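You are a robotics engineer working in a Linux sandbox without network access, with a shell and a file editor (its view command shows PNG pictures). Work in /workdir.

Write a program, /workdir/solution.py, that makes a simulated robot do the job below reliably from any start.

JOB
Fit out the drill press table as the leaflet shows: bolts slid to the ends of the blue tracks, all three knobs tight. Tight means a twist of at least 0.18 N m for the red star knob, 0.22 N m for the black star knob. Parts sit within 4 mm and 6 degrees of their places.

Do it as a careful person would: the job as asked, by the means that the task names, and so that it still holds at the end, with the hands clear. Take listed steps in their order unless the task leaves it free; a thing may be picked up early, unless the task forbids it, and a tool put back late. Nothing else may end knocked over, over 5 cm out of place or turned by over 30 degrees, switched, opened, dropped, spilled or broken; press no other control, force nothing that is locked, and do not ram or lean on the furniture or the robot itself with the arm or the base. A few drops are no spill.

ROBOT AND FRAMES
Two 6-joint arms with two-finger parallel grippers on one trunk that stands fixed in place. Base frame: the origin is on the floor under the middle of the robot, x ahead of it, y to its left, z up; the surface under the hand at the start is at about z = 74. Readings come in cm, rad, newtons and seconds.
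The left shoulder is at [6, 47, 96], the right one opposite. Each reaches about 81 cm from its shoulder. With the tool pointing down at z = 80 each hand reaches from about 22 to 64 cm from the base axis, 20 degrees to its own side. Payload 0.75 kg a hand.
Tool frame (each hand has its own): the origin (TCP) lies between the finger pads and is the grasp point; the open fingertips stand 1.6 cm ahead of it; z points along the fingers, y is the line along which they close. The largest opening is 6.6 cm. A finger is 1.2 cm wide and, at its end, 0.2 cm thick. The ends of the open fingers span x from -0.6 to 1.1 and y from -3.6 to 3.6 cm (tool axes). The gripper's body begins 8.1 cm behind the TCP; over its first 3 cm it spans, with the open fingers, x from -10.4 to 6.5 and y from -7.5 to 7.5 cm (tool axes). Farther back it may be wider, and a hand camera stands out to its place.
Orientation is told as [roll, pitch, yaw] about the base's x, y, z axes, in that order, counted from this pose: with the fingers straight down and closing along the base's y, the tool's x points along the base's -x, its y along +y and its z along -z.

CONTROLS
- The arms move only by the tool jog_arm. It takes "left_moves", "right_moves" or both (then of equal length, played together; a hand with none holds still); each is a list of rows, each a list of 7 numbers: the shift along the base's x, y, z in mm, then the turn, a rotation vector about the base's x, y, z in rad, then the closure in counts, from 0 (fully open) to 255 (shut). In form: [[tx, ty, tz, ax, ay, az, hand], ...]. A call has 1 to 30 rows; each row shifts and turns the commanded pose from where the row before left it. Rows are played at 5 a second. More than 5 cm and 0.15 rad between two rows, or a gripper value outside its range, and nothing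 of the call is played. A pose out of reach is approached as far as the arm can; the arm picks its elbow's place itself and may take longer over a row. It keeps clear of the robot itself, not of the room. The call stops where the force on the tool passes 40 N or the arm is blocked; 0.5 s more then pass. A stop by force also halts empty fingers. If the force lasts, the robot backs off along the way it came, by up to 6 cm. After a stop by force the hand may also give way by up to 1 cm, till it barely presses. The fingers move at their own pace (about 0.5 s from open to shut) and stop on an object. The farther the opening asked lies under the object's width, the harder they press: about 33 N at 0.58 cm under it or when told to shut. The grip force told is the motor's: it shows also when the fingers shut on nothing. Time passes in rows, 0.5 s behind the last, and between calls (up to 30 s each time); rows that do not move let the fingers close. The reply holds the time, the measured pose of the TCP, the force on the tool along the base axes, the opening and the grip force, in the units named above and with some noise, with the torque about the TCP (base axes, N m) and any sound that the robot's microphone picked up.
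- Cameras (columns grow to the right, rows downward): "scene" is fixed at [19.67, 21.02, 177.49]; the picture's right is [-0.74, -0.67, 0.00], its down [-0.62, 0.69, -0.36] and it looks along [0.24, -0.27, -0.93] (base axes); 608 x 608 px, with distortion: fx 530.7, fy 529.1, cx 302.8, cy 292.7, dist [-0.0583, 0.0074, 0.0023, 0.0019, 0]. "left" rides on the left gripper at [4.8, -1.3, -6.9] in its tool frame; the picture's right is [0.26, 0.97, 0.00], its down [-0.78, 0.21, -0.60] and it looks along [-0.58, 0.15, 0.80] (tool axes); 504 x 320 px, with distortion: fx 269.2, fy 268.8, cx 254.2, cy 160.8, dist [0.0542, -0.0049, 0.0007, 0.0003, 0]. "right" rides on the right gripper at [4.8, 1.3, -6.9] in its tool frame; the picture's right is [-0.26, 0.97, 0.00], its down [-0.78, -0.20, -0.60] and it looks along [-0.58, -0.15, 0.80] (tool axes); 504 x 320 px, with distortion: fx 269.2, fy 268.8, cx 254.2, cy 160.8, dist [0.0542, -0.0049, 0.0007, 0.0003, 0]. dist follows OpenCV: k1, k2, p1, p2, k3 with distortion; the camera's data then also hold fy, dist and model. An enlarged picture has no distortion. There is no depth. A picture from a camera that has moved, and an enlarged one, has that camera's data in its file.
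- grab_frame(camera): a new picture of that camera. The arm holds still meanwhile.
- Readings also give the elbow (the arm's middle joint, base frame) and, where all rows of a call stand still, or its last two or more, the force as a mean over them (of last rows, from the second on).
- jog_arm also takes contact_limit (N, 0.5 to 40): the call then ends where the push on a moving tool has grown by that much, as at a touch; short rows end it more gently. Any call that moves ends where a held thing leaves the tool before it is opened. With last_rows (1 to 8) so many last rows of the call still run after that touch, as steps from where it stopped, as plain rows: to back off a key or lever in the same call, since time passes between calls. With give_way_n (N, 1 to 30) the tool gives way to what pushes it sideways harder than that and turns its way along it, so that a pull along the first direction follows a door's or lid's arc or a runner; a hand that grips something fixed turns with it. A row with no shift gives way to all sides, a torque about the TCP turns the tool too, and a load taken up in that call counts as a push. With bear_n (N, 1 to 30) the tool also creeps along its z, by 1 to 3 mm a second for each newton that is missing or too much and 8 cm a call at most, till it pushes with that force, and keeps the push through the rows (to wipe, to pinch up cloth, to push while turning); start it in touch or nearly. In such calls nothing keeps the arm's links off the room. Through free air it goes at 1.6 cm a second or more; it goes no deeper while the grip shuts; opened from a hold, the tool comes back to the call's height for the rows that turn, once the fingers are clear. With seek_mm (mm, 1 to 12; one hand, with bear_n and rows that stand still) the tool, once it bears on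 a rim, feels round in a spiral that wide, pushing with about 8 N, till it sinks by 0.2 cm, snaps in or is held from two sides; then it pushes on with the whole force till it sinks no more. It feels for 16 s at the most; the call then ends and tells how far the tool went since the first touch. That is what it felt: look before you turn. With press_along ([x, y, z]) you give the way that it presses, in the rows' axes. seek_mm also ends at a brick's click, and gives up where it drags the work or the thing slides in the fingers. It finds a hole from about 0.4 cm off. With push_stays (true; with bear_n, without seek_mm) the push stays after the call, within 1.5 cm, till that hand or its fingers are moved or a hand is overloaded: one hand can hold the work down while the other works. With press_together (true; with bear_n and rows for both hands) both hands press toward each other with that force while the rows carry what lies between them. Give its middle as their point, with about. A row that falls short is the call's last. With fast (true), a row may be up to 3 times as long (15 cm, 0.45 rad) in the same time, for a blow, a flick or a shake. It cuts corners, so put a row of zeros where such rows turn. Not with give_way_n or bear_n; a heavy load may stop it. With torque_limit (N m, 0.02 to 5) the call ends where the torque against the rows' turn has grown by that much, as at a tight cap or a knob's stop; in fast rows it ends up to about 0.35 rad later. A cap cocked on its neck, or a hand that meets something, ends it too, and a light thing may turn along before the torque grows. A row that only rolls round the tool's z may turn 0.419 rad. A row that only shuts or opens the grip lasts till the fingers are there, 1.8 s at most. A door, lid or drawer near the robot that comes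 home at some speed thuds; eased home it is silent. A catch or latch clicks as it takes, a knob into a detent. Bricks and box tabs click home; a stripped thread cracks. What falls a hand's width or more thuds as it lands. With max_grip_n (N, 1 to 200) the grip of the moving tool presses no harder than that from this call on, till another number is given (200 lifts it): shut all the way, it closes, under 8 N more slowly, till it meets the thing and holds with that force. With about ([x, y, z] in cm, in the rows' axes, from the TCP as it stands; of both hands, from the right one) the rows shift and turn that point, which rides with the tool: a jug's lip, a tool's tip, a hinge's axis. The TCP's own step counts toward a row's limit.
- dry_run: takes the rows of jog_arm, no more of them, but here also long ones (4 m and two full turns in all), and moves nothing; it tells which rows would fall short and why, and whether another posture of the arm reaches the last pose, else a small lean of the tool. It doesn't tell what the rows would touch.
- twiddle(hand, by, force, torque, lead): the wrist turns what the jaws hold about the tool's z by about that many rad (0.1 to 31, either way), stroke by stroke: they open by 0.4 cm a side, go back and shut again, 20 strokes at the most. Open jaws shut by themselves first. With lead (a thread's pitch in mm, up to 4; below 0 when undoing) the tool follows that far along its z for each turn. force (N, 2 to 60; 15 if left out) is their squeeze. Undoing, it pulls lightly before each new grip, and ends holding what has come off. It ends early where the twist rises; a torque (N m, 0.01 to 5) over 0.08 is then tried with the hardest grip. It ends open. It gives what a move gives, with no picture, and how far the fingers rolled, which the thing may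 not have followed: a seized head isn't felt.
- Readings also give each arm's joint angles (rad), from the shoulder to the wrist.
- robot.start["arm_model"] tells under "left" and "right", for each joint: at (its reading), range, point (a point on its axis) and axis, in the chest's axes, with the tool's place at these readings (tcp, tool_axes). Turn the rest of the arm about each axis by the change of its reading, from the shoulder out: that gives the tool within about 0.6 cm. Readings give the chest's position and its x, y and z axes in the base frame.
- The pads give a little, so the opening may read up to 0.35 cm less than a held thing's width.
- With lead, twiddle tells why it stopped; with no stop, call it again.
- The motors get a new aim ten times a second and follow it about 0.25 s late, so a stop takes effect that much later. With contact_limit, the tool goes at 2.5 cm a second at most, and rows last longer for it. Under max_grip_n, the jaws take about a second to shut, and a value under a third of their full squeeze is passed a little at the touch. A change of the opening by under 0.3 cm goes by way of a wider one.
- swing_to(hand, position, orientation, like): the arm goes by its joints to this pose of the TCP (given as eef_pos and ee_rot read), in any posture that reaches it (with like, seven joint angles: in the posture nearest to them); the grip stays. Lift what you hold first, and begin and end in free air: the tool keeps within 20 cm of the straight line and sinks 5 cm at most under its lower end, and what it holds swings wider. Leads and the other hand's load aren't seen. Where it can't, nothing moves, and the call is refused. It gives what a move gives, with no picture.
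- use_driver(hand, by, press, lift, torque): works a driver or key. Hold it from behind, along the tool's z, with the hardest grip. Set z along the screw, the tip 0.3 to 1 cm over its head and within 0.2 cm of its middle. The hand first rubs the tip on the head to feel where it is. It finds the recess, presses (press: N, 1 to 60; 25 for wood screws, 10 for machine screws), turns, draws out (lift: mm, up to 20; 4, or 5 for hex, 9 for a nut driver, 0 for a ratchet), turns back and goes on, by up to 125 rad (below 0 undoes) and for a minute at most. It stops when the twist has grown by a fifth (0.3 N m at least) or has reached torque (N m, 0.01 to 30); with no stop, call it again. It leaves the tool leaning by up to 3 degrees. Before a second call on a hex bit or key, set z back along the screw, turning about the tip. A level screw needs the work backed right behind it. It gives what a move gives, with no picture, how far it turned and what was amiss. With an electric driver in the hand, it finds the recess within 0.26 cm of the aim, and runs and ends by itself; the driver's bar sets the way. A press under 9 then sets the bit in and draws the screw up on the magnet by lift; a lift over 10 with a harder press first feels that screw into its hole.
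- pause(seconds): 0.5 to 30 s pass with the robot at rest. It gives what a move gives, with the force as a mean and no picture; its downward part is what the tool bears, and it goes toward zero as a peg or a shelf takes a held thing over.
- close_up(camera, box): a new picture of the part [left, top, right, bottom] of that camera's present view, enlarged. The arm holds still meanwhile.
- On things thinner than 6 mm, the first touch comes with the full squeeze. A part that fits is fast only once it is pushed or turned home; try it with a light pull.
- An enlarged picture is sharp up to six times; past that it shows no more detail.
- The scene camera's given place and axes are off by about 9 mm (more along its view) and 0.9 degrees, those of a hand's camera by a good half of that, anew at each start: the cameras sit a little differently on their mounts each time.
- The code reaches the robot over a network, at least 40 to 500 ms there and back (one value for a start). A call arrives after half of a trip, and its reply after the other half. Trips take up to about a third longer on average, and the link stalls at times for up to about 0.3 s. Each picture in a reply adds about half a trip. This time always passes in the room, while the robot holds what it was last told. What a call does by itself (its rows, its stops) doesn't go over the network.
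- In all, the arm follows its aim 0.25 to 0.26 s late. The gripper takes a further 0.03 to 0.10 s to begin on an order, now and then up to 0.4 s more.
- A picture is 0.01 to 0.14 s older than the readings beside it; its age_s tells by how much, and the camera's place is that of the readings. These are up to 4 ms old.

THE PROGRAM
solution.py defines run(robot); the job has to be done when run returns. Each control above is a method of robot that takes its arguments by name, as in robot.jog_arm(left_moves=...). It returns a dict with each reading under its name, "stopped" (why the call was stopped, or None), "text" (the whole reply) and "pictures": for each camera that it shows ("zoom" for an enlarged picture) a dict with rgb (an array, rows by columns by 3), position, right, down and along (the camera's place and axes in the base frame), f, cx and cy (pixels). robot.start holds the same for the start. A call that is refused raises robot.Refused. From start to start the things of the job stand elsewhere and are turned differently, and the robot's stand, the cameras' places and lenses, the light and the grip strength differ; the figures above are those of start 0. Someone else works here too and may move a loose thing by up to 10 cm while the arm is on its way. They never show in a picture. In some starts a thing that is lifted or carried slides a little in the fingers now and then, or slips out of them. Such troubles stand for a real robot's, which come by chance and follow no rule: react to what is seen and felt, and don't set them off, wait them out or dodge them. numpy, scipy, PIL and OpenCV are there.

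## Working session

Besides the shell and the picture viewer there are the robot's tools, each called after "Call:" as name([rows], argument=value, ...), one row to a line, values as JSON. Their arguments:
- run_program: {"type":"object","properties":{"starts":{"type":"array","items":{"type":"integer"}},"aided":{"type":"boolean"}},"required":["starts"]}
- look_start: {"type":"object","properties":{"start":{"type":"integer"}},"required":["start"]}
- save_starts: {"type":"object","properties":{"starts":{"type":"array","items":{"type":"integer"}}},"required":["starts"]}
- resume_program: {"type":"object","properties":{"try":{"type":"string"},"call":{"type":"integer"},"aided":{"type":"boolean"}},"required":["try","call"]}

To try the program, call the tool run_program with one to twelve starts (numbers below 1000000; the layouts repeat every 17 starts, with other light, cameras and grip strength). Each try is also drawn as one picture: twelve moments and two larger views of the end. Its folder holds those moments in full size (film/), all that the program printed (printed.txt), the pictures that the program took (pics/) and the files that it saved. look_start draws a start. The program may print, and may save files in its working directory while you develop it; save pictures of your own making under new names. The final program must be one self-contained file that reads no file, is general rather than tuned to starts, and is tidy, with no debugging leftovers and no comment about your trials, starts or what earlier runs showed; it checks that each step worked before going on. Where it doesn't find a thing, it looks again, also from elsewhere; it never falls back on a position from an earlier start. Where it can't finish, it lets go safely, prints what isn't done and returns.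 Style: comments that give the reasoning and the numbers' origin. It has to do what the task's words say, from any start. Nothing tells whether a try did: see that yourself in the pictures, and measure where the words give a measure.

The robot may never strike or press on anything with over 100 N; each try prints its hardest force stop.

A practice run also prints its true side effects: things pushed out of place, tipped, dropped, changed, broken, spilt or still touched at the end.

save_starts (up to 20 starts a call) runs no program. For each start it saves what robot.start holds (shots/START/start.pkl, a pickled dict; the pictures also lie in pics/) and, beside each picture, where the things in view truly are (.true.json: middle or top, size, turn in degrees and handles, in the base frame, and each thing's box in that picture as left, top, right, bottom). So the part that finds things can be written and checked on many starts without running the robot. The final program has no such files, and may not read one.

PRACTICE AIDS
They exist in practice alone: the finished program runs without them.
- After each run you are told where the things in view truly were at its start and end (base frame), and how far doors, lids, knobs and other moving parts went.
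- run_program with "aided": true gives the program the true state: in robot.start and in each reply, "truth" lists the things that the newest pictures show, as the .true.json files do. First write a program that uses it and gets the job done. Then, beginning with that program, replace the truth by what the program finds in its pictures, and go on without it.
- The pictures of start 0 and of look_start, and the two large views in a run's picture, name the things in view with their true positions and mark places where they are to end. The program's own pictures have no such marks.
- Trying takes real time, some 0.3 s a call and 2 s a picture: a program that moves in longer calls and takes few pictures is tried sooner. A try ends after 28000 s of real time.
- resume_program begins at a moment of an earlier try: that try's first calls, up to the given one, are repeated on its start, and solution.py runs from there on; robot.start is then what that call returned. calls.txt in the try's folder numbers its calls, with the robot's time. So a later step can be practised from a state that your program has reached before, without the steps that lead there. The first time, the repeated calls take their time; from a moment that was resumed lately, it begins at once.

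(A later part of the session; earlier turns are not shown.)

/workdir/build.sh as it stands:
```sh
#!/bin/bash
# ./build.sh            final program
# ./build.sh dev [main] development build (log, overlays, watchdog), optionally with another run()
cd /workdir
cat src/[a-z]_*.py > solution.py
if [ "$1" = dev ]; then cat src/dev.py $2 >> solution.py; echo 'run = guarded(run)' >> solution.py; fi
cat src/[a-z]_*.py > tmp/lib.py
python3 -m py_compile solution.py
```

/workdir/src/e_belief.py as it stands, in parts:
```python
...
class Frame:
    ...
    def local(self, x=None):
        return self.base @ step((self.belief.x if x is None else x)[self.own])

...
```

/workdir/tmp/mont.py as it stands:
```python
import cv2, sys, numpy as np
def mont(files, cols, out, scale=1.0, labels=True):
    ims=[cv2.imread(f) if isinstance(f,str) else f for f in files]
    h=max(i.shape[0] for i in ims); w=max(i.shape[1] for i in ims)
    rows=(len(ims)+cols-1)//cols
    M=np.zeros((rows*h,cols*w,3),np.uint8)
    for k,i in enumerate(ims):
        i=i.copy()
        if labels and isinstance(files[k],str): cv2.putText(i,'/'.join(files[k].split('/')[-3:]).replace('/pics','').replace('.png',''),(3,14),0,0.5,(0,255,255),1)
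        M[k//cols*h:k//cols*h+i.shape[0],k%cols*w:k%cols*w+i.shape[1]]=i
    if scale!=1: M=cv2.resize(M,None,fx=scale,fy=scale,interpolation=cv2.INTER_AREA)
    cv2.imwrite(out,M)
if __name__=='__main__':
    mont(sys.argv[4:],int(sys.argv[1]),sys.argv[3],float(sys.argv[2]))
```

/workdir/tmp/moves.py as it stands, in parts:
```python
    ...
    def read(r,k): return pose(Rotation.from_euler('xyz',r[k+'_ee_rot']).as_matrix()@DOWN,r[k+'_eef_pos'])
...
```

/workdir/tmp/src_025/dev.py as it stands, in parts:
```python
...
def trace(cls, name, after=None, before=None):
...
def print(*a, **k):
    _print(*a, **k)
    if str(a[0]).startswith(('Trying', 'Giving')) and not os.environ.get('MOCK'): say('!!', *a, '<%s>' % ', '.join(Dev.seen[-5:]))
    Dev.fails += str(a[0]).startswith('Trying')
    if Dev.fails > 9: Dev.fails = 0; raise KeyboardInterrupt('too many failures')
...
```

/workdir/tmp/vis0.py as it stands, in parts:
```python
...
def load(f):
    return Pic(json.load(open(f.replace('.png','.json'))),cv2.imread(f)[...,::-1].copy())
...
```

View /workdir/tmp/m522.png

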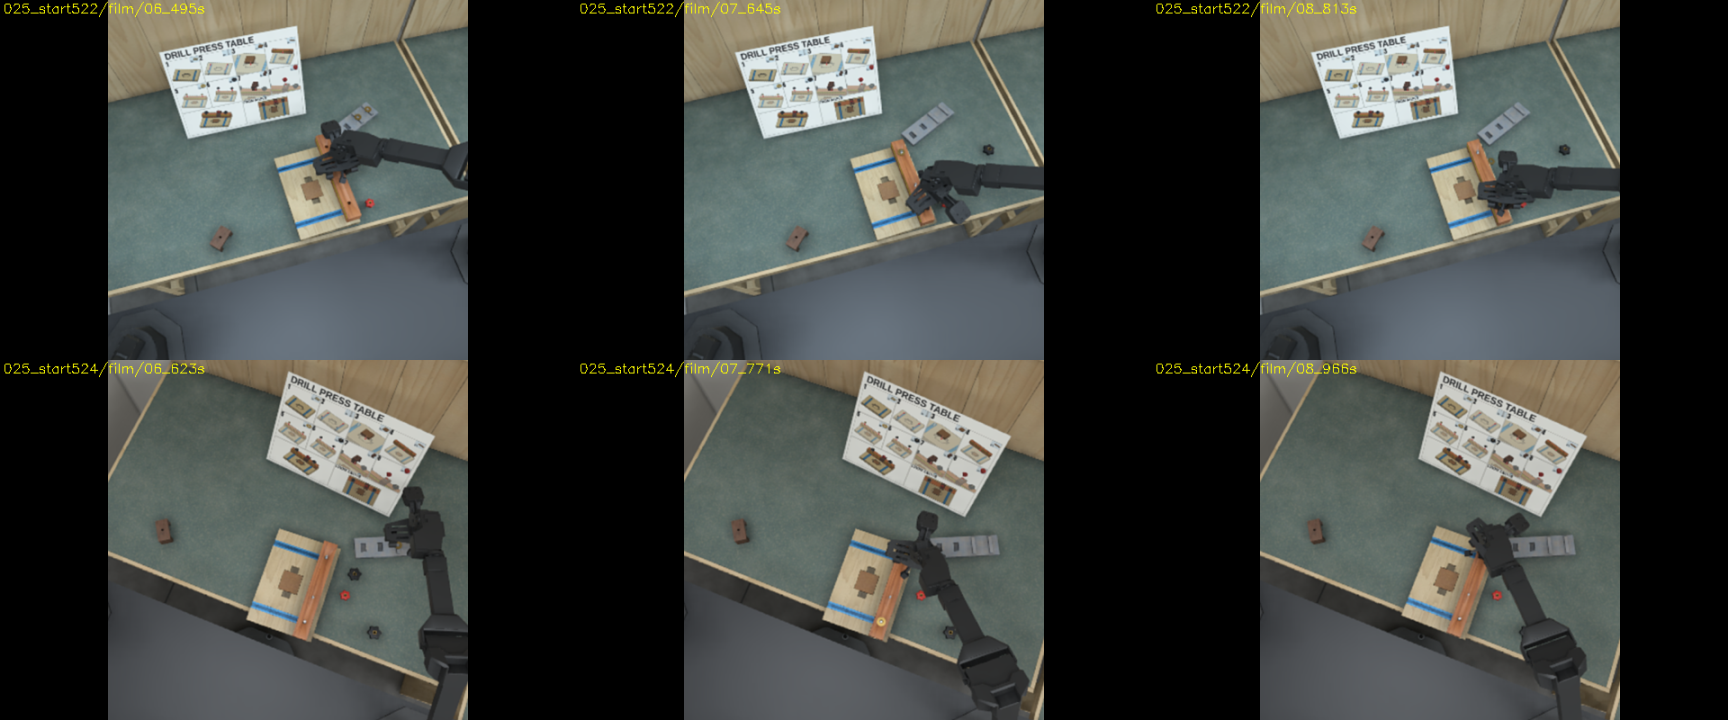

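```bash
cd /workdir; python3 - <<'E'
from PIL import Image
import glob
fs=sorted(glob.glob('runs/025_start522/film/0[7-9]*.png'))
ims=[Image.open(f) for f in fs]; print(ims[0].size)
w,h=ims[0].size
s=w/360
out=Image.new('RGB',(1800,400+320))
for i,im in enumerate(ims):
    out.paste(im.crop((int(185*s),int(120*s),int(265*s),int(200*s))).resize((400,400),Image.BICUBIC),(i*400,0))
p='runs/025_start522/pics/'
for i,n in enumerate(['393_zoom','401_zoom','403_zoom','406_zoom']):
    out.paste(Image.open(p+n+'.png').resize((450,286)),(i*450,410))
out.paste(Image.open('runs/025_start524/pics/477_zoom.png'),(1220,0))
out.save('tmp/m522.png')
E
python3 - <<'E'
import json,numpy as np
for s,ns in ((524,['477_zoom','481_right','484_zoom','486_zoom','534_right','545_right','556_right']),(522,['401_zoom','403_zoom','406_zoom','408_zoom','418_right','429_right','473_right','483_right'])):
    for n in ns:
        d=json.load(open(f'/workdir/runs/025_start{s}/pics/{n}.json')); print(s,n,d['position'],np.round(d['along'],2))
E
```

```text
(640, 400)
524 477_zoom [41.09, -23.45, 82.81] [ 0.5   0.36 -0.79]
524 481_right [42.45, -14.66, 93.92] [ 0.42  0.41 -0.81]
524 484_zoom [41.36, -16.92, 89.43] [ 0.5   0.62 -0.61]
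524 486_zoom [41.46, -17.01, 88.45] [ 0.49  0.63 -0.6 ]
524 534_right [50.88, -14.47, 98.39] [-0.45  0.36 -0.82]
524 545_right [51.86, -11.94, 91.82] [-0.54  0.01 -0.84]
524 556_right [51.66, -12.39, 91.69] [-0.54  0.01 -0.84]
522 401_zoom [27.66, -18.64, 91.25] [ 0.4   0.4  -0.83]
522 403_zoom [27.58, -18.75, 90.38] [ 0.4   0.4  -0.83]
522 406_zoom [27.28, -18.47, 91.22] [ 0.41  0.38 -0.83]
522 408_zoom [27.69, -18.65, 90.4] [ 0.4   0.4  -0.83]
522 418_right [36.08, -14.66, 91.64] [-0.63 -0.06 -0.78]
522 429_right [36.0, -14.79, 91.58] [-0.62 -0.07 -0.78]
522 473_right [36.09, -14.6, 91.29] [-0.62 -0.06 -0.78]
522 483_right [36.17, -14.63, 91.21] [-0.62 -0.05 -0.78]
```

View /workdir/tmp/m522.png

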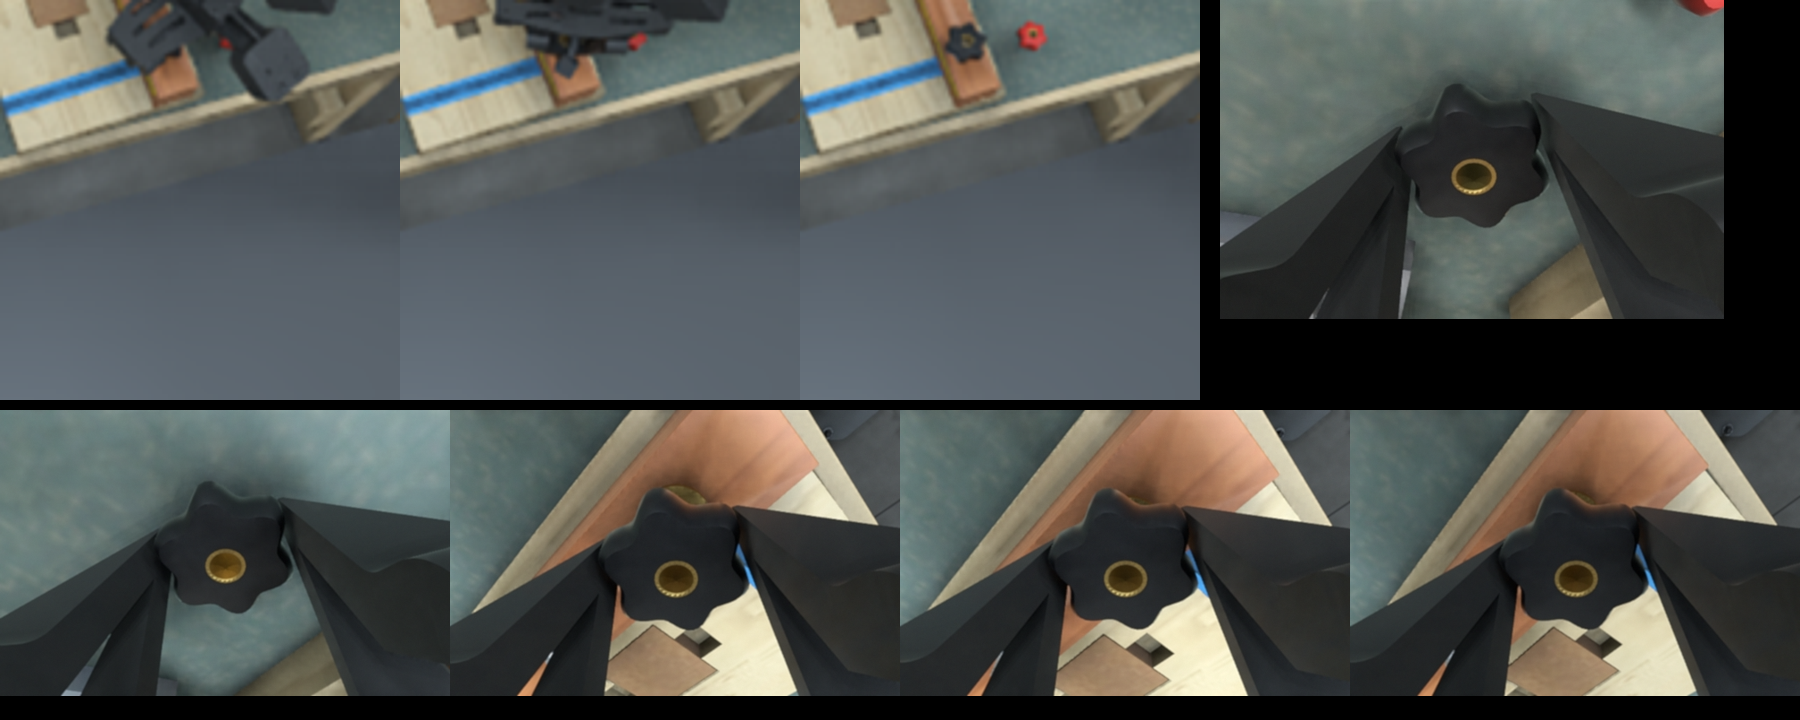

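```bash
cd /workdir; ls src; cat src/g_arm.py | sed -n 1,260p
```

```text
a_base.py
b_solid.py
c_parts.py
d_edges.py
dev.py
e_belief.py
exp13.py
exp14.py
exp15.py
exp16.py
exp6.py
exp7.py
exp8.py
exp9.py
f_arm.py
g_search.py
h_cell.py
i_handle.py
j_plan.py
k_job.pycat: src/g_arm.py: No such file or directory
```

```bash
cd /workdir; python3 - <<'E'
from PIL import Image
import glob
fs=sorted(glob.glob('runs/025_start522/film/0[7-9]*.png'))
ims=[Image.open(f) for f in fs]
out=Image.new('RGB',(1600,800))
for i,im in enumerate(ims):
    out.paste(im.crop((325,140,425,240)).resize((400,400),Image.BICUBIC),(i*400,0))
fs=sorted(glob.glob('runs/025_start523/film/*.png')); print(fs)
for i,f in enumerate([fs[0]]+fs[3:7]):
    out.paste(Image.open(f).crop((120,0,520,400)),((i+3)%4*400,(i+3)//4*400))
out.save('tmp/m522.png')
E
cat src/f_arm.py | sed -n 95,330p; sed -n 1,200p src/dev.py | head -c 3500; grep -n "stroke\|lower" runs/024_start408/trace.txt | head -20 | cut -c1-220
```

```text
['runs/025_start523/film/00_0s.png', 'runs/025_start523/film/01_44s.png', 'runs/025_start523/film/02_127s.png', 'runs/025_start523/film/03_208s.png', 'runs/025_start523/film/04_415s.png', 'runs/025_start523/film/05_600s.png', 'runs/025_start523/film/06_784s.png', 'runs/025_start523/film/07_917s.png', 'runs/025_start523/film/08_1124s.png', 'runs/025_start523/film/09_1315s.png', 'runs/025_start523/film/10_1504s.png', 'runs/025_start523/film/11_1593s.png']
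        return q


class Arm(Frame):
    """One arm. As a frame it is the tool's true pose: the readings, corrected."""

    # What the offsets leave unexplained; it changes over some 10 cm of travel.
    UNEXPLAINED = np.array([0.05, 0.05, 0.04, 0.0015, 0.0015, 0.0015])

    def __init__(self, robot, belief, side):
        super().__init__(belief, spread=self.UNEXPLAINED)
        self.robot, self.side, start = robot, side, robot.start
        self.chain = Chain(start["arm_model"][side],
                           pose(squared(start["chest axes"]), start["chest position"]))
        # The task's "some millimetres and 2 to 6 degrees" lie mostly in the wrist.
        self.offsets = belief.add([0.02, 0.012, 0.015, 0.05, 0.05, 0.05])
        self.footing = belief.add([0.2, 0.2, 0.2, 0.004, 0.004, 0.0])
        self.q = self.chain.signs * np.array(start[side + "_joint angles"])[JOINTS]
        self.held, self.closure, self.parked = None, 0, None
        self.jaws = Thing(belief, "fingers", jaws_shape(OPENING))
        self.jaws.put(np.eye(4), np.zeros(6), self)
        self.note(start)
        self.command = self.goal = self.q  # the last move's, in joint angles
        self.way = np.zeros(6)  # in which each joint last went: -1, 0 or 1
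        self.trim, self.glides = np.zeros(6), 0  # learnt for the commands, from so many glides
        self.view = Picture(start["pictures"][side], None)
        self.mount = inv(self.chain.forward(self.q)[0]) @ self.view.read
        self.camera = Frame(belief, self.mount, [0.38, 0.3, 0.6, 0.005, 0.005, 0.005], self)

    # ---- where it is

    def slots(self):
        return np.r_[self.own, self.offsets, self.footing]

    def stand(self, x):
        return shift(*self.chain.shoulder) @ step(x[self.footing]) @ shift(*-self.chain.shoulder)

    def pose(self, x=None, q=None):
        x, q = self.belief.x if x is None else x, self.q if q is None else q
        return self.stand(x) @ self.chain.forward(q + x[self.offsets])[0] @ self.local(x)

    def joints_for(self, T):
        """The readings at which the tool truly is at T."""
        x = self.belief.x
        return self.chain.inverse(inv(self.stand(x)) @ T @ inv(self.local())) - x[self.offsets]

    def bearing(self, place):
        return np.arctan2(*(place - self.chain.shoulder)[1::-1])

    def folded(self, heading):
        """The tool's pose with the upper arm upright, at a heading counted towards its own side."""
        heading *= np.sign(self.chain.shoulder[1])
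        return pointing(apply(level(*self.chain.shoulder[:2], BENCH + 26, heading), (26, 0, 0)),
                        heading, 0)

    def drawn_in(self, T, spare=STRETCH):
        """T, brought into reach: leant about the fingertips by up to 7 degrees, then shifted."""
        inward, tips = unit((self.chain.shoulder - T[:3, 3]) * (1, 1, 0)), apply(T, TIP * UP)
        for _ in range(24):
            if self.chain.spare(T) > spare:
                return T
            T = pose(turn(0.005 * np.cross(UP, inward)), tips) @ shift(*-tips) @ T
        tried = spread_over(T, np.outer(np.arange(0, 30, 0.2), inward))
        return tried[(self.chain.spare(tried) > spare).argmax()]

    def moved_to(self, read):
        q = self.chain.inverse(read)
        change, self.q = abs(q - self.q), q
        kept = np.exp(-(change @ [6, 6, 3, 2, 2, 2]))
        T, J = self.chain.forward(q)
        J = np.r_[T[:3, :3].T @ J[:3], T[:3, :3].T @ J[3:]]
        rounding = J * np.where(change > TICK / 2, TICK / 3, TICK / 8)
        self.belief.fade(self.own, kept, (1 - kept ** 2) * np.diag(self.UNEXPLAINED ** 2)
                         + rounding @ rounding.T)

    def note(self, reply):
        self.reply, self.gap = reply, reply[self.side + "_finger_gap"]
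        self.moved_to(pose(Rotation.from_euler("xyz", reply[self.side + "_ee_rot"]).as_matrix()
                           @ DOWN, reply[self.side + "_eef_pos"]))
        self.jaws.shape = jaws_shape(round(self.gap, 2))

    def picture(self, point=None, size=None):
        """A new picture; with a point, an enlargement of size cm around it."""
        if point is None:
            data = self.robot.grab_frame(camera=self.side)["pictures"][self.side]
        else:
            data = enlarge(self.robot, self.side, self.view,
                           apply(inv(self.camera.pose()), point), size)
        picture = Picture(data, self.camera)
        self.moved_to(picture.read @ inv(self.mount))
        picture.cover([self.jaws])
        return picture

    # ---- how it moves

    def send(self, control, command, **details):
        """Call a control that ends at this joint command. False if the robot cut it short."""
        self.note(control(**details))
        stopped, self.command = self.reply["stopped"], command
        if stopped:  # the robot then takes a pose near the one it reads as its command
            self.command, self.goal, self.way = self.q, self.q, np.zeros(6)
        if self.held and self.gap < 0.3 * self.held.width:
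            part, self.held = self.held, None
            part.drop()
            raise Lost(part)
        return not stopped

    def play(self, commands, **options):
        """Send joint commands, one to a row."""
        poses = [self.chain.forward(q)[0] for q in [self.command, *commands]]
        rows = [[*(10 * (b[:3, 3] - a[:3, 3])).tolist(),
                 *turn_of(b[:3, :3] @ a[:3, :3].T).tolist(), self.closure]
                for a, b in zip(poses, poses[1:])]
        return all(self.send(self.robot.jog_arm, commands[:i + 30][-1], **options,
                             **{self.side + "_moves": rows[i:i + 30]})
                   for i in range(0, len(rows), 30))

    def anchor(self, q):
        """Set the command anew, for readings q close by. Rows are relative, so it drifts."""
        self.way, self.trim, self.glides = np.zeros(6), np.zeros(6), 0
        command = q + self.lead(q)
        T = self.chain.forward(command)[0]
        with contextlib.suppress(self.robot.Refused):  # the old command will do
            self.send(self.robot.swing_to, command, hand=self.side, position=T[:3, 3].tolist(),
                      orientation=Rotation.from_matrix(T[:3, :3] @ DOWN).as_euler("xyz").tolist(),
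                      like=np.insert(self.chain.signs * command, 2, 0).tolist())

    def between(self, a, b, stride):
        """Joint commands from a to b, within jog_arm's limits of 5 cm and 0.15 rad."""
        poses = [self.chain.forward(q)[0] for q in np.linspace(a, b, 9)]
        size = np.array([step_of(inv(s) @ t) for s, t in zip(poses, poses[1:])])
        # Nearly stretched, the elbow has to hurry, and its drag would read as a blow.
        stride = min(stride, max(1.2, 1.5 * self.chain.spare(np.array(poses)).min() - 2))
        count = 8 * max(norm(size[:, :3]).max() / stride, norm(size[:, 3:]).max() / 0.135)
        return list(np.linspace(a, b, int(count) + 2)[1:])

    def lead(self, q):
        """How far the commands must lead the readings q, for the way that each joint goes."""
        load = np.ones(6)
        load[1] = norm((self.chain.forward(q)[0][:3, 3] - self.chain.shoulder)[:2]) / 50
        return self.trim + load * (SAG + self.way * FRICTION)

    def follow(self, goals, stride=4.0, onward=False, **options):
        """Go through these readings: from where the arm is, or onward from its last goal."""
        commands, here, self.goal = [self.command], self.goal if onward else self.q, goals[-1]
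        for goal in goals:
            moving, before = abs(goal - here) > TICK, self.way
            self.way = np.where(moving, np.sign(goal - here), before)
            if (self.way != before)[:3].any() and abs(goal - here).max() < 0.2:
                commands += self.between(commands[-1], here + self.lead(here), 4.5)  # the slack
            commands += self.between(commands[-1], goal + self.lead(goal), stride)
            here = np.where(moving, goal, here)
        return self.play(commands[1:] + commands[-1:], **options)  # and a row to come to rest

    def relax(self):
        """Stop pushing, so that the hand does not spring away when it lets go."""
        self.way = 0.4 * self.way  # well inside the friction, also where that is less than usual
        self.follow([self.q])

    def miss(self, T, point):
        """How far a point of the tool has still to go, and the tool to turn, to get to T."""
        now = self.pose()
        return np.r_[apply(T, point) - apply(now, point), turn_of(T[:3, :3] @ now[:3, :3].T)]

    def glide(self, T, point, beyond=0.0, back=UP):
        """Bring a point of the tool down to its place at T, and so many cm of height beyond it.

        It comes from the direction back. A joint that hardly moves stops anywhere
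        within its friction, some millimetres off. So the hand rocks over the point
        on its last 1.6 cm: with all joints sliding, the point strays by only 0.7 mm.
        """
        place = apply(T, point)
        out = unit((place - self.chain.shoulder) * (1, 1, 0))
        rock = 0.017 * out + 0.006 * np.cross(UP, out)  # per cm: two slips of waist and elbow
        poses = [self.drawn_in(pose(turn(rock * h), place + h * back) @ shift(*-place) @ T)
                 for h in np.linspace(1.6, -beyond, int(5.5 + beyond / 0.4))]
        return self.follow(self.line(poses[0]) + [self.joints_for(X) for X in poses], 1.5)

    def settle(self, T, point, tolerance=0.07, tries=2, back=UP):
        """Glide to T through free air, and trim the commands by the mean of what they miss."""
        for _ in range(tries):
            if not self.glide(T, point, back=back):
                break
            self.glides = min(self.glides + 1, 3)
            self.trim = np.clip(self.trim + (self.goal - self.q) / (self.glides + 0.15),
                                -0.035, 0.035)
            if (abs(self.miss(T, point)[:3]) < tolerance).all():
                break

    def line(self, T, start=None, pitch=2.0):
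        """Readings along the straight way to T, every pitch cm."""
        start = self.pose() if start is None else start
        move, swing = T[:3, 3] - start[:3, 3], turn_of(T[:3, :3] @ start[:3, :3].T)
        count = int(max(norm(move) / pitch, norm(swing) / 0.1)) + 1
        return [self.joints_for(self.drawn_in(
                    pose(turn(swing * s) @ start[:3, :3], start[:3, 3] + move * s)))
                for s in np.arange(1, count + 1) / count]

    def proceed(self, T, pitch=0.8):
        """Go on to T from the last goal, not from where the arm lags, so no joint turns back."""
        return self.follow(self.line(T, self.pose(q=self.goal), pitch), pitch, onward=True)

    def roll(self, by, pace=0.4):
        """Turn the last joint alone, by pace rad to a row, and stand still for two rows."""
        share = np.r_[np.linspace(0, 1, int(abs(by) / pace) + 2)[1:], 1, 1]
        return self.play(list(self.command + np.outer(share, by * np.eye(6)[5])))

    def twist(self):
        """The torque against a clockwise turn of the fingers, as the motors tell it."""
        return -np.dot(self.reply[self.side + "_torque"], self.chain.forward(self.q)[0][:3, 2])

    def sees(self, T, point):
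        """Whether a point would show well inside the picture with the tool at T."""
        return self.view.shows(self.view.project(apply(inv(T @ self.camera.local()), point)), 50)

    def grip(self, gap):
        """Open or shut to this gap; the fingers stop on what is between them."""
        self.closure = float(np.clip(255 * (1 - gap / OPENING), 0, 255))
        self.play([self.command] * 4)


def pointing(place, heading, tilt):
    """A tool pose that leans by tilt about its closing axis, pointing out along heading."""
    return pose(turn(UP * heading) @ turn([0, -tilt, 0]) @ DOWN, place)


def enlarge(robot, name, view, point, size):
    """A close-up, size cm high, of a point in the camera's axes; sharp up to six times."""
    half = view.size / 2 * np.clip(size * view.f[1] / point[2] / view.size[1], 1 / 6, 1)
    middle = np.clip(view.project(point), half, view.size - half)
    box = np.rint(np.r_[middle - half, middle + half]).astype(int).tolist()
    return robot.close_up(camera=name, box=box)["pictures"]["zoom"]


# ================================================================ development only
import ctypes, gzip, os, pickle, sys, threading, time, traceback, types
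np.set_printoptions(precision=2, suppress=True, linewidth=200)
LIMIT = 4200; TRUTH = {}
class Dev:
    n = 0; fails = 0; shares = []; seen = []; log = []; truth = {}; pics = 0; t0 = 0; t = 0; k = 0
    def __init__(s, robot):
        s.r = robot; s.start = robot.start; s.Refused = robot.Refused; s.keep('start', {}, robot.start)
    def keep(s, name, kw, r):
        d = {k: v for k, v in r.items() if k not in ('pictures', 'text')}
        if r.get('stopped') or name not in ('jog_arm', 'grab_frame', 'close_up', 'start', 'swing_to'):
            note('   #%d %s %s' % (Dev.n, name, ' | '.join(l for l in r['text'].split('\n') if not l.startswith(('left_', 'right_', 'chest', 't:')) and 'joints allow' not in l)))
        else:
            for l in r['text'].split('\n'):
                if 'sound' in l or 'heard' in l: note('   #%d %s' % (Dev.n, l))
        Dev.t = r.get('t', Dev.t); Dev.log.append((name, kw, d))
        if r.get('truth'):
            Dev.truth = r['truth']
            for t in r['truth']: TRUTH[t['name'], tuple(t['centre'])] = t
    def __getattr__(s, name):
        def call(**kw):
            if time.time() - Dev.t0 > LIMIT: raise KeyboardInterrupt('watchdog')
            Dev.n += 1; Dev.pics += name in ('grab_frame', 'close_up')
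            r = getattr(s.r, name)(**kw); s.keep(name, kw, r); return r
        return call
def note(*a):
    if os.environ.get('MOCK') or os.environ.get('NOSNAP'): print(*a, flush=True)
    else:
        with open('trace.txt', 'a') as f: print(*a, file=f)
def say(*a): note('[%d t%.0f]' % (Dev.n, Dev.t), *a)
def true_of(name):
    return [(t['centre'], t['yaw'], t['tilt']) for t in Dev.truth if name in t['name']]
def overlay(picture, thing, others, label):
    back = inv(picture.camera.pose())
    scene = [(t.shape, back @ t.pose(), t.pose()[2, :3]) for t in {thing, *others} if t.known]
    e = Edges(picture, thing.shape, back @ thing.pose(), scene)
    if not hasattr(picture, 'vis'):
        picture.vis = np.ascontiguousarray(np.clip(picture.rgb[..., ::-1], 0, 255).astype(np.uint8)); Dev.k += 1; picture.tag = '%04d_%d' % (Dev.n, Dev.k % 10); picture.line = 0
    if len(e.points):
        e.scan(3); off, ok = e.pick(np.zeros(len(e.points)), 1.5)
        for q, o in zip(e.pixels, ok): cv2.circle(picture.vis, tuple(np.rint(q * 16).astype(int).tolist()), 14, (0, 255, 0) if o else (255, 0, 255), -1, cv2.LINE_AA, 4)
    picture.line += 1
    cv2.putText(picture.vis, label, (3, picture.vis.shape[0] + 8 - 13 * picture.line), 0, 0.42, (0, 255, 255), 1)
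    cv2.imwrite('o%s.jpg' % picture.tag, picture.vis, [1, 88])
_align = align
def align(picture, thing, others, *a, **k):
    r = _align(picture, thing, others, *a, **k); Dev.shares.append('%s %.2f' % (thing.name[:5], r[0] or -1))
    return r
_fit = Cell.fit
def fit(self, picture, thing, *a, **k):
    Dev.shares = []; r = _fit(self, picture, thing, *a, **k); Dev.seen.append(' '.join(Dev.shares[:1] + [s.split()[-1] for s in Dev.shares[1:]]))
    if not os.environ.get('MOCK') and any('-1' not in s for s in Dev.shares): overlay(picture, thing, self.scenery(), Dev.seen[-1] + ' %s' % r)
    return r
Cell.fit = fit
_confirm = Cell.confirm
def confirm(self, eye, picture, thing, *a):
    Dev.shares = []; r = _confirm(self, eye, picture, thing, *a); note('   confirm #%d %s%s %s %s %.2f' % (Dev.n, thing.name, thing.
```

View /workdir/tmp/m522.png

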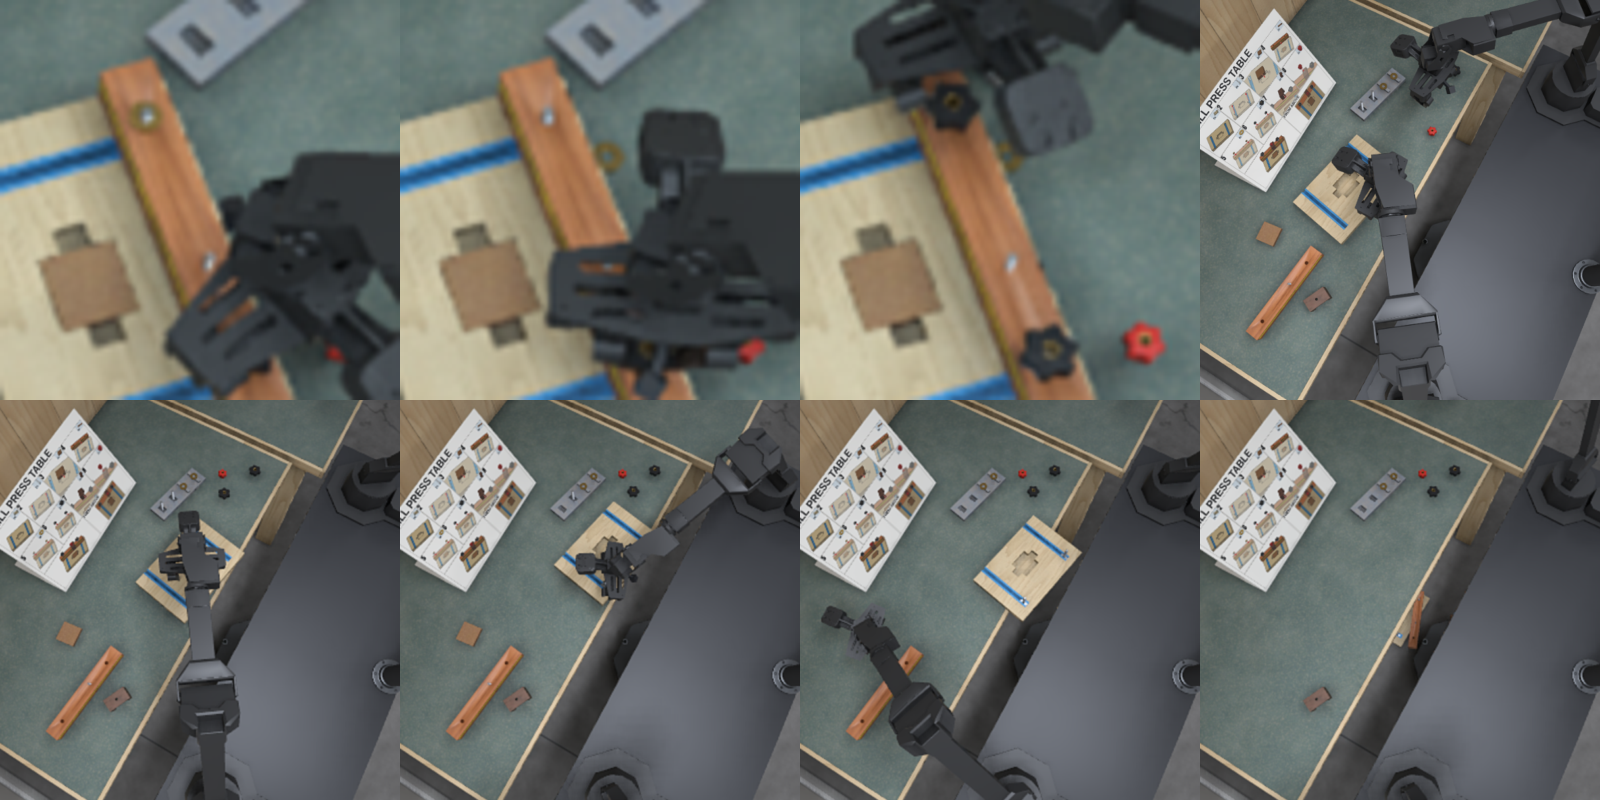

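```bash
cd /workdir; ./build.sh dev >/dev/null; cat tmp/redo.py; grep -h "inspect" runs/024_*/trace.txt | grep -i "washe" | grep -o "washe [0-9. ]*" | tr '\n' ';'; echo; grep -n "knob" runs/024_start408/trace.txt | sed -n 3,14p | cut -c1-260; ls runs/024_start421/*calibrate* ; grep calibrate runs/024_start421/trace.txt | cut -c1-200
```

```text
"""Re-run recorded steps with the present code: redo.py run glob [slip]"""
import sys,os,glob,re; os.environ['NOSNAP']='1'; sys.path[:0]=['/workdir','/workdir/tmp']
import solution as S, numpy as np, time
from replay import Replay, End
out='/workdir/tmp/w'; os.chdir(out)
def load(f):
    run=f.split('/')[-2]; n=int(os.path.basename(f)[1:5]); R=Replay(run,n)
    L=R.log; S.Dev.t0=time.time(); D=S.Dev(R); job,name,a,k=S.unsnap(f,D)
    for l in L[:n+1]:
        if l[2].get('truth'): S.Dev.truth=l[2]['truth']
    for arm in job.arms: arm.robot=D
    S.Dev.seen=[]
    return job,name,a,k
if __name__=='__main__':
    for f in glob.glob('o*.jpg'): os.remove(f)
    for pat in sys.argv[1:]:
        for f in sorted(glob.glob('/workdir/runs/'+pat)):
            job,name,a,k=load(f)
            if name=='watch' and os.environ.get('SLIP'): a=(a[0],a[1],float(os.environ['SLIP']),*a[3:])
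            try: getattr(job,name)(*a,**k)
            except (S.Failed,End) as e: print(f[-30:],repr(e),S.Dev.seen)
washe 0.99;washe 0.79;washe 0.99;washe 0.81;washe 0.84;washe 0.92;washe 0.98;washe 0.92;washe 0.93;washe 0.76 0.88;washe 0.84;washe 0.88;washe 0.98;washe 0.73 0.97;washe 0.78;washe 0.86;washe 0.85;washe 0.89;washe 0.79;washe 0.97;washe 0.88;washe 0.74 0.99;washe 0.92;washe 0.93;washe 0.95;washe 0.93;
14:   confirm #23 red knob [ 69.17 -31.38  74.  ] 0.79 1.71
76:[339 t624] grasp right black knob True gap 3.53 lean 0 miss [ 0.04 -0.    0.03] <black 1.00, black 0.90, black 0.85>
77:[343 t632] watch miss [0.04 0.21 4.44] [ 0.  0. -0.] hand [-0.03  0.01 -0.04] F [-3. -8. -7.] black knob bel [ 9.4   6.58 11.78] y0 t0.2 <black 0.73 0.72, table 0.99, fence 1.00, bolt -1.00>
78:[345 t635] watch miss [-0.02  0.06  1.42] [ 0.  0. -0.] hand [-0.02  0.01 -0.05] F [2. 3. 4.] black knob bel [9.37 6.41 8.76] y0 t0.1 <black 0.79, table 1.00, fence 0.97, bolt -1.00>
79:[347 t639] watch miss [-0.21 -0.12  0.66] [-0. -0. -0.] hand [-0.02  0.01 -0.05] F [-1. -3.  7.] black knob bel [9.18 6.21 8.  ] y0 t0.6 <black 0.78, table 0.85, fence 0.99, bolt -1.00>
80:[350 t645] watch miss [-0.18 -0.01  1.4 ] [ 0. -0.  0.] hand [-0.02  0.01 -0.06] F [2. 2. 6.] black knob bel [9.22 6.3  8.74] y0 t0.4 <black 0.82, table 0.97, fence 1.00, bolt -1.00>
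81:[352 t648] watch miss [-0.06 -0.07  0.64] [-0.  0.  0.] hand [-0.02  0.01 -0.06] F [ 5.  9. 10.] black knob bel [9.36 6.25 7.97] y0 t0.8 <black 0.77 0.78, table 0.93, fence 0.98, bolt -1.00>
83:[363 t674] regrip short 0.15 [0.04 0.   0.4 ] off [ 0.07  0.   -0.09] black knob bel [9.5  6.23 7.73] y179 t0.6 <table 0.91, fence 0.78 0.78, bolt -1.00, black 0.79>
84:[373 t700] regrip short 0.18 [0.03 0.04 0.3 ] off [ 0.04  0.   -0.07] black knob bel [9.51 6.26 7.63] y-121 t0.6 <table 0.97, fence 0.80, bolt -1.00, black 0.76 0.78>
85:[383 t724] regrip short 0.18 [-0.11 -0.03  0.21] off [-0.07  0.   -0.09] black knob bel [9.38 6.19 7.54] y-62 t0.7 <table 0.94, fence 0.79, bolt -1.00, black 0.78 0.77>
86:[393 t750] regrip short 0.17 [-0.06  0.    0.14] off [-0.06  0.   -0.03] black knob bel [9.41 6.17 7.47] y-3 t1.0 <table 0.95, fence 0.79, bolt -1.00, black 0.70 0.72>
87:[403 t778] regrip short 0.17 [-0.01  0.09  0.04] off [-0.01  0.   -0.06] black knob bel [9.44 6.21 7.36] y57 t1.2 <table 1.00, fence 0.78 0.78, bolt -1.00, black 0.79>
runs/024_start421/s0005_calibrate.pkl
runs/024_start421/s0010_calibrate.pkl
runs/024_start421/s0015_calibrate.pkl
runs/024_start421/s0020_calibrate.pkl
runs/024_start421/s0027_calibrate.pkl
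runs/024_start421/s0032_calibrate.pkl
[10 t23] calibrate True [ 0.42 -0.48  0.27] <finge 0.98, finge 1.00>
[15 t30] calibrate False [-0.41  0.7  -0.82] <finge 0.84, finge 0.30>
[20 t37] calibrate False [-0.37  0.69 -0.8 ] <finge 0.86, finge 0.30>
[25 t44] calibrate False [-0.34  0.69 -0.79] <finge 0.86, finge 0.31>
[32 t54] calibrate True [ 0.41 -0.47  0.2 ] <finge 0.98, finge 1.00>
[37 t62] calibrate True [-0.2   0.38 -0.  ] <finge 1.00, finge 1.00>
```

```bash
cd /workdir; grep -n "def align" -A62 src/e_belief.py; grep -n "class Frame" -A45 src/e_belief.py; p=runs/025_start518/pics; python3 tmp/mont.py 4 0.8 tmp/m522.png $(ls $p/*.png | sed -n 4,7p) $(ls runs/024_start421/o*.jpg | sed -n 3,6p)
```

```text
123:def align(picture, thing, others):
124-    """Fit a thing to a picture; the belief is left as it is.
125-
126-    Returns the share of the expected edge points that were found, or None if
127-    too little of the thing is in view to tell, and the belief after the fit.
128-    """
129-    belief, camera = thing.belief, picture.camera
130-    slots = np.r_[thing.slots(), camera.slots()]
131-    things = [thing] + [t for t in others if t is not thing]
132-
133-    def in_camera(x):
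134-        return inv(camera.pose(x)) @ thing.pose(x)
135-
136-    def by_edges(x, P):
137-        for attempt in range(4):
138-            T = in_camera(x)
139-            edges = Edges(picture, thing.shape, T, staged(things, camera, x))
140-            if len(edges.points) < 10:
141-                return None, x, P
142-            D, slopes = belief.derivative(in_camera, x, slots), edges.slopes(T)
143-            covariance = D @ P @ D.T
144-            doubt = np.sqrt(((slopes @ covariance) * slopes).sum(1).max())
145-            edges.scan(int(np.clip(3 * doubt, 6 if attempt == 1 else 3, 60)))
146-            expected = edges.vote(slopes, covariance) if doubt > 1.5 else np.zeros(len(slopes))
147-            width = (2.0 + 0.05 * edges.reach, 3.0, 1.5, 1.5)[attempt]
148-            offsets, found = edges.pick(expected, width)
149-            # An edge is located to 0.25 px and modelled to 0.12 mm. Its points share
150-            # these errors, so a whole edge counts as no more than four points.
151-            sigma = np.hypot(0.25, 0.012 * picture.f[0] / edges.depth)
152-            count = np.bincount(edges.lines, found)[edges.lines]
153-            weights = found * np.minimum(1, 4 / (count + 1e-6)) / sigma ** 2
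154-            misses, off = offsets, offsets - expected
155-            for scale in (width, width / 2, 0, 0):
156-                robust = 1 / (1 + (off / np.maximum(scale, 2 * sigma)) ** 2)
157-                x, P = belief.updated(x, slopes @ D, misses, weights * robust)
158-                misses = off = offsets - edges.moved(in_camera(x))
159-            if attempt and abs(offsets - misses).max() < 1:
160-                break
161-        # Long edges count less in the share, so that a part slid along them is noticed.
162-        found &= abs(misses) < 0.5 + 2.5 * sigma
163-        share = np.average(found, weights=np.bincount(edges.lines)[edges.lines] ** -0.5)
164-        if edges.telling.sum() > 7:
165-            # Where there is only wood, its grain passes for up to half of these points.
166-            share = min(share, max(0.01, 3 * found[edges.telling].mean() - 1.15))
167-        return share, x, P
168-
169-    x, P = belief.x, belief.P
170-    D = belief.derivative(in_camera, x, slots)
171-    covariance = D @ P @ D.T + 1e-12 * np.eye(6)
172-    doubt = np.sqrt(np.diag(covariance) @ np.repeat([0.5, 0.5 * thing.shape.radius ** 2], 3))
173-    near = 0.05 + 0.025 * thing.shape.radius
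174-    if doubt < 2 * near:
175-        return by_edges(x, P)
176-    # Edges are easily mistaken for each other from far off. So the colours lead the way too.
177-    patch = Patch(picture, thing.shape, in_camera(x),
178-                  staged([t for t in things if t is thing or t.name != "fingers"], camera))
179-    jump = P @ D.T @ np.linalg.solve(covariance, likeliest(patch.likeness, covariance, 400))
180-    led = by_edges(x + jump, P * (near / doubt) ** 2)
181-    return led if (led[0] or 0) > 0.8 else max(led, by_edges(x, P), key=lambda fit: fit[0] or 0)
182-
183-
40:class Frame:
41-    """Something with an uncertain pose, in the room or riding on a parent."""
42-
43-    def __init__(self, belief, base=np.eye(4), spread=np.zeros(6), parent=None):
44-        self.belief, self.own = belief, belief.add(np.zeros(6))
45-        self.put(base, spread, parent)
46-
47-    def put(self, base, spread, parent=None):
48-        self.base, self.parent = base, parent
49-        self.belief.reset(self.own, spread)
50-
51-    def move(self, motion):
52-        """Correct its pose by a motion in the base's axes."""
53-        self.belief.x[self.own] = step_of(
54-            inv(self.base) @ self.local() @ inv(self.pose()) @ motion @ self.pose())
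55-
56-    def loosen(self, spread, frame=None):
57-        """Allow for a slip, given along and about its own axes or those of a pose."""
58-        T = np.eye(4) if frame is None else inv(self.pose()) @ frame
59-        R = T[:3, :3]
60-        root = np.block([[R, np.cross(T[:3, 3], R.T).T], [0 * R, R]]) * spread
61-        self.belief.fade(self.own, 1.0, root @ root.T)
62-
63-    def slots(self):
64-        return np.r_[self.own, self.parent.slots()] if self.parent else self.own
65-
66-    def local(self, x=None):
67-        return self.base @ step((self.belief.x if x is None else x)[self.own])
68-
69-    def pose(self, x=None):
70-        return self.parent.pose(x) @ self.local(x) if self.parent else self.local(x)
71-
72-
73-class Thing(Frame):
74-    """A part of the job. Until it has been found, its place is not known."""
75-
76-    def __init__(self, belief, name, shape):
77-        super().__init__(belief)
78-        self.name, self.shape, self.known = name, shape, False
79-        self.least = 0.37  # the share of its edges below which it counts as gone
80-        self.convincing = 1.2  # of 2: a search needs well over half of the edges and colours
81-        self.doubted = False  # it was let go of or missed, and has not been seen since
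82-        self.guises = [self]  # and, once it has fallen, stand-ins for the ways it may lie
83-        self.slant = np.zeros(6)  # how far it may then lie from flat, as a spread
84-
85-    def put(self, base, spread, parent=None):
```

View /workdir/tmp/m522.png

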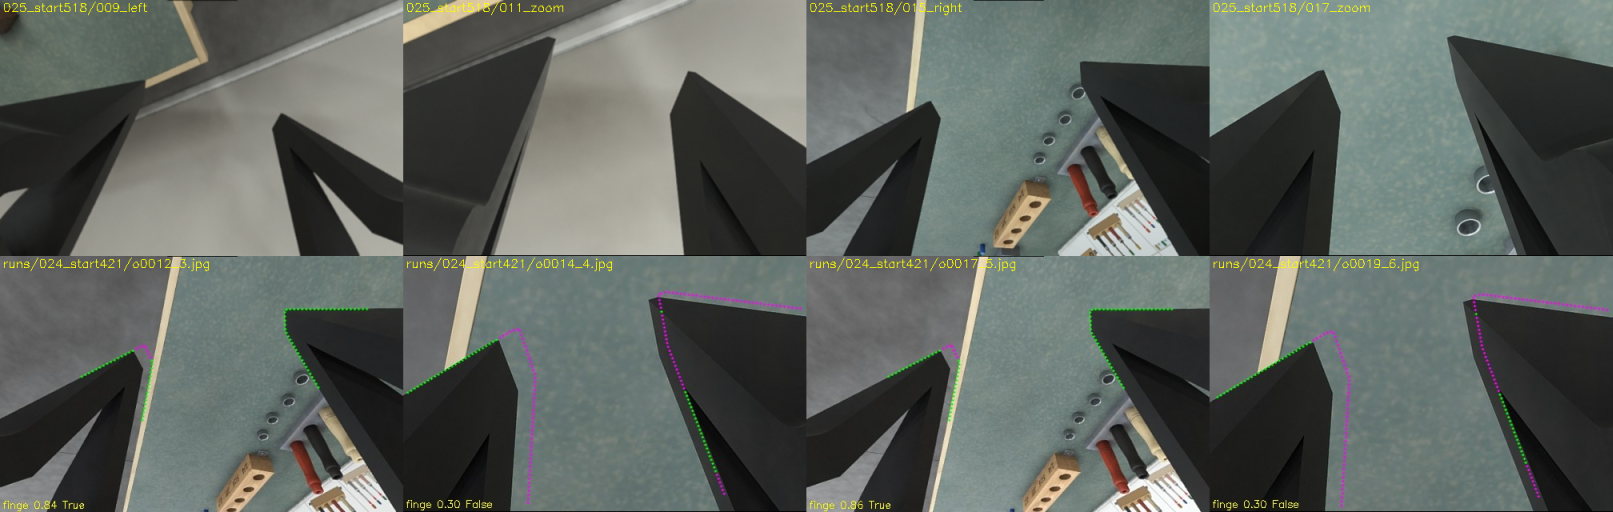

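```bash
cd /workdir; grep -n "hand %s\|hand " src/dev.py | cut -c1-420; grep -h "watch" runs/024_*/trace.txt | grep "knob bel" | grep -o "hand \[[^]]*\]" | tr -d 'hand[]' | python3 -c "
import sys,numpy as np
a=np.array([[float(x) for x in l.split()] for l in sys.stdin]); print(len(a)); print(np.sort(np.hypot(a[:,0],a[:,1]))[::-1][:40].round(2)); print(np.sort(abs(a[:,2]))[::-1][:20])"
cat > tmp/t20.py <<'E'
import sys; sys.path.insert(0,'/workdir/tmp')
from redo import *
import re
for tr in sorted(glob.glob('/workdir/runs/024_*/trace.txt')):
    d=os.path.dirname(tr); L=open(tr).read().split('\n'); out=[]
    for i,l in enumerate(L):
        if 'watch' in l and 'knob bel' in l and any('regrip' in m for m in L[i+1:i+3]) and 'watch' not in L[i+1]:
            n=int(l[1:].split()[0]); f=glob.glob(d+'/s%04d_watch.pkl'%(n-1))
            if not f: continue
            job,name,a,k=load(f[0]); T=a[0].held.local()
            out.append('%.2f/%.2f'%(np.hypot(*T[:2,2]),np.hypot(*T[:2,3])))
    print(d[-3:],out,flush=True)
E
timeout 100 python3 tmp/t20.py
```

```text
127:trace(Job, 'watch', lambda j, r, arm, seat, *a: 'miss %s %s hand %s F %s %s' % (seat.miss(arm.held)[:3], np.degrees(seat.miss(arm.held)[3:]).round(), apply(arm.held.local(), arm.held.middle) - arm.held.pad(), np.round(arm.reply[arm.side + '_force']), versus(j, arm.held).split('|')[-1]))
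210
[0.18 0.17 0.17 0.17 0.17 0.17 0.16 0.16 0.16 0.15 0.15 0.15 0.15 0.15
 0.15 0.14 0.14 0.14 0.14 0.14 0.14 0.14 0.14 0.13 0.13 0.13 0.13 0.13
 0.13 0.13 0.13 0.13 0.13 0.12 0.12 0.11 0.11 0.11 0.11 0.11]
[0.57 0.55 0.52 0.34 0.34 0.33 0.33 0.32 0.29 0.29 0.28 0.28 0.27 0.27
 0.27 0.27 0.27 0.27 0.27 0.27]
408 ['0.03/0.07', '0.03/0.03', '0.05/0.07']
409 ['0.04/0.15', '0.03/0.05', '0.02/0.10']
410 ['0.03/0.07', '0.03/0.10', '0.05/0.02']
411 ['0.06/0.04', '0.21/0.29', '0.02/0.01']
412 ['0.03/0.09', '0.03/0.11', '0.01/0.15']
413 ['0.03/0.08', '0.19/0.27', '0.03/0.05']
414 ['0.03/0.05', '0.03/0.03', '0.16/0.18']
415 ['0.04/0.13', '0.03/0.10', '0.01/0.07']
416 ['0.02/0.01', '0.03/0.11', '0.00/0.08']
418 ['0.04/0.07', '0.02/0.18', '0.01/0.12']
421 ['0.03/0.19', '0.00/0.03']
424 ['0.03/0.04', '0.01/0.06', '0.01/0.04']
```

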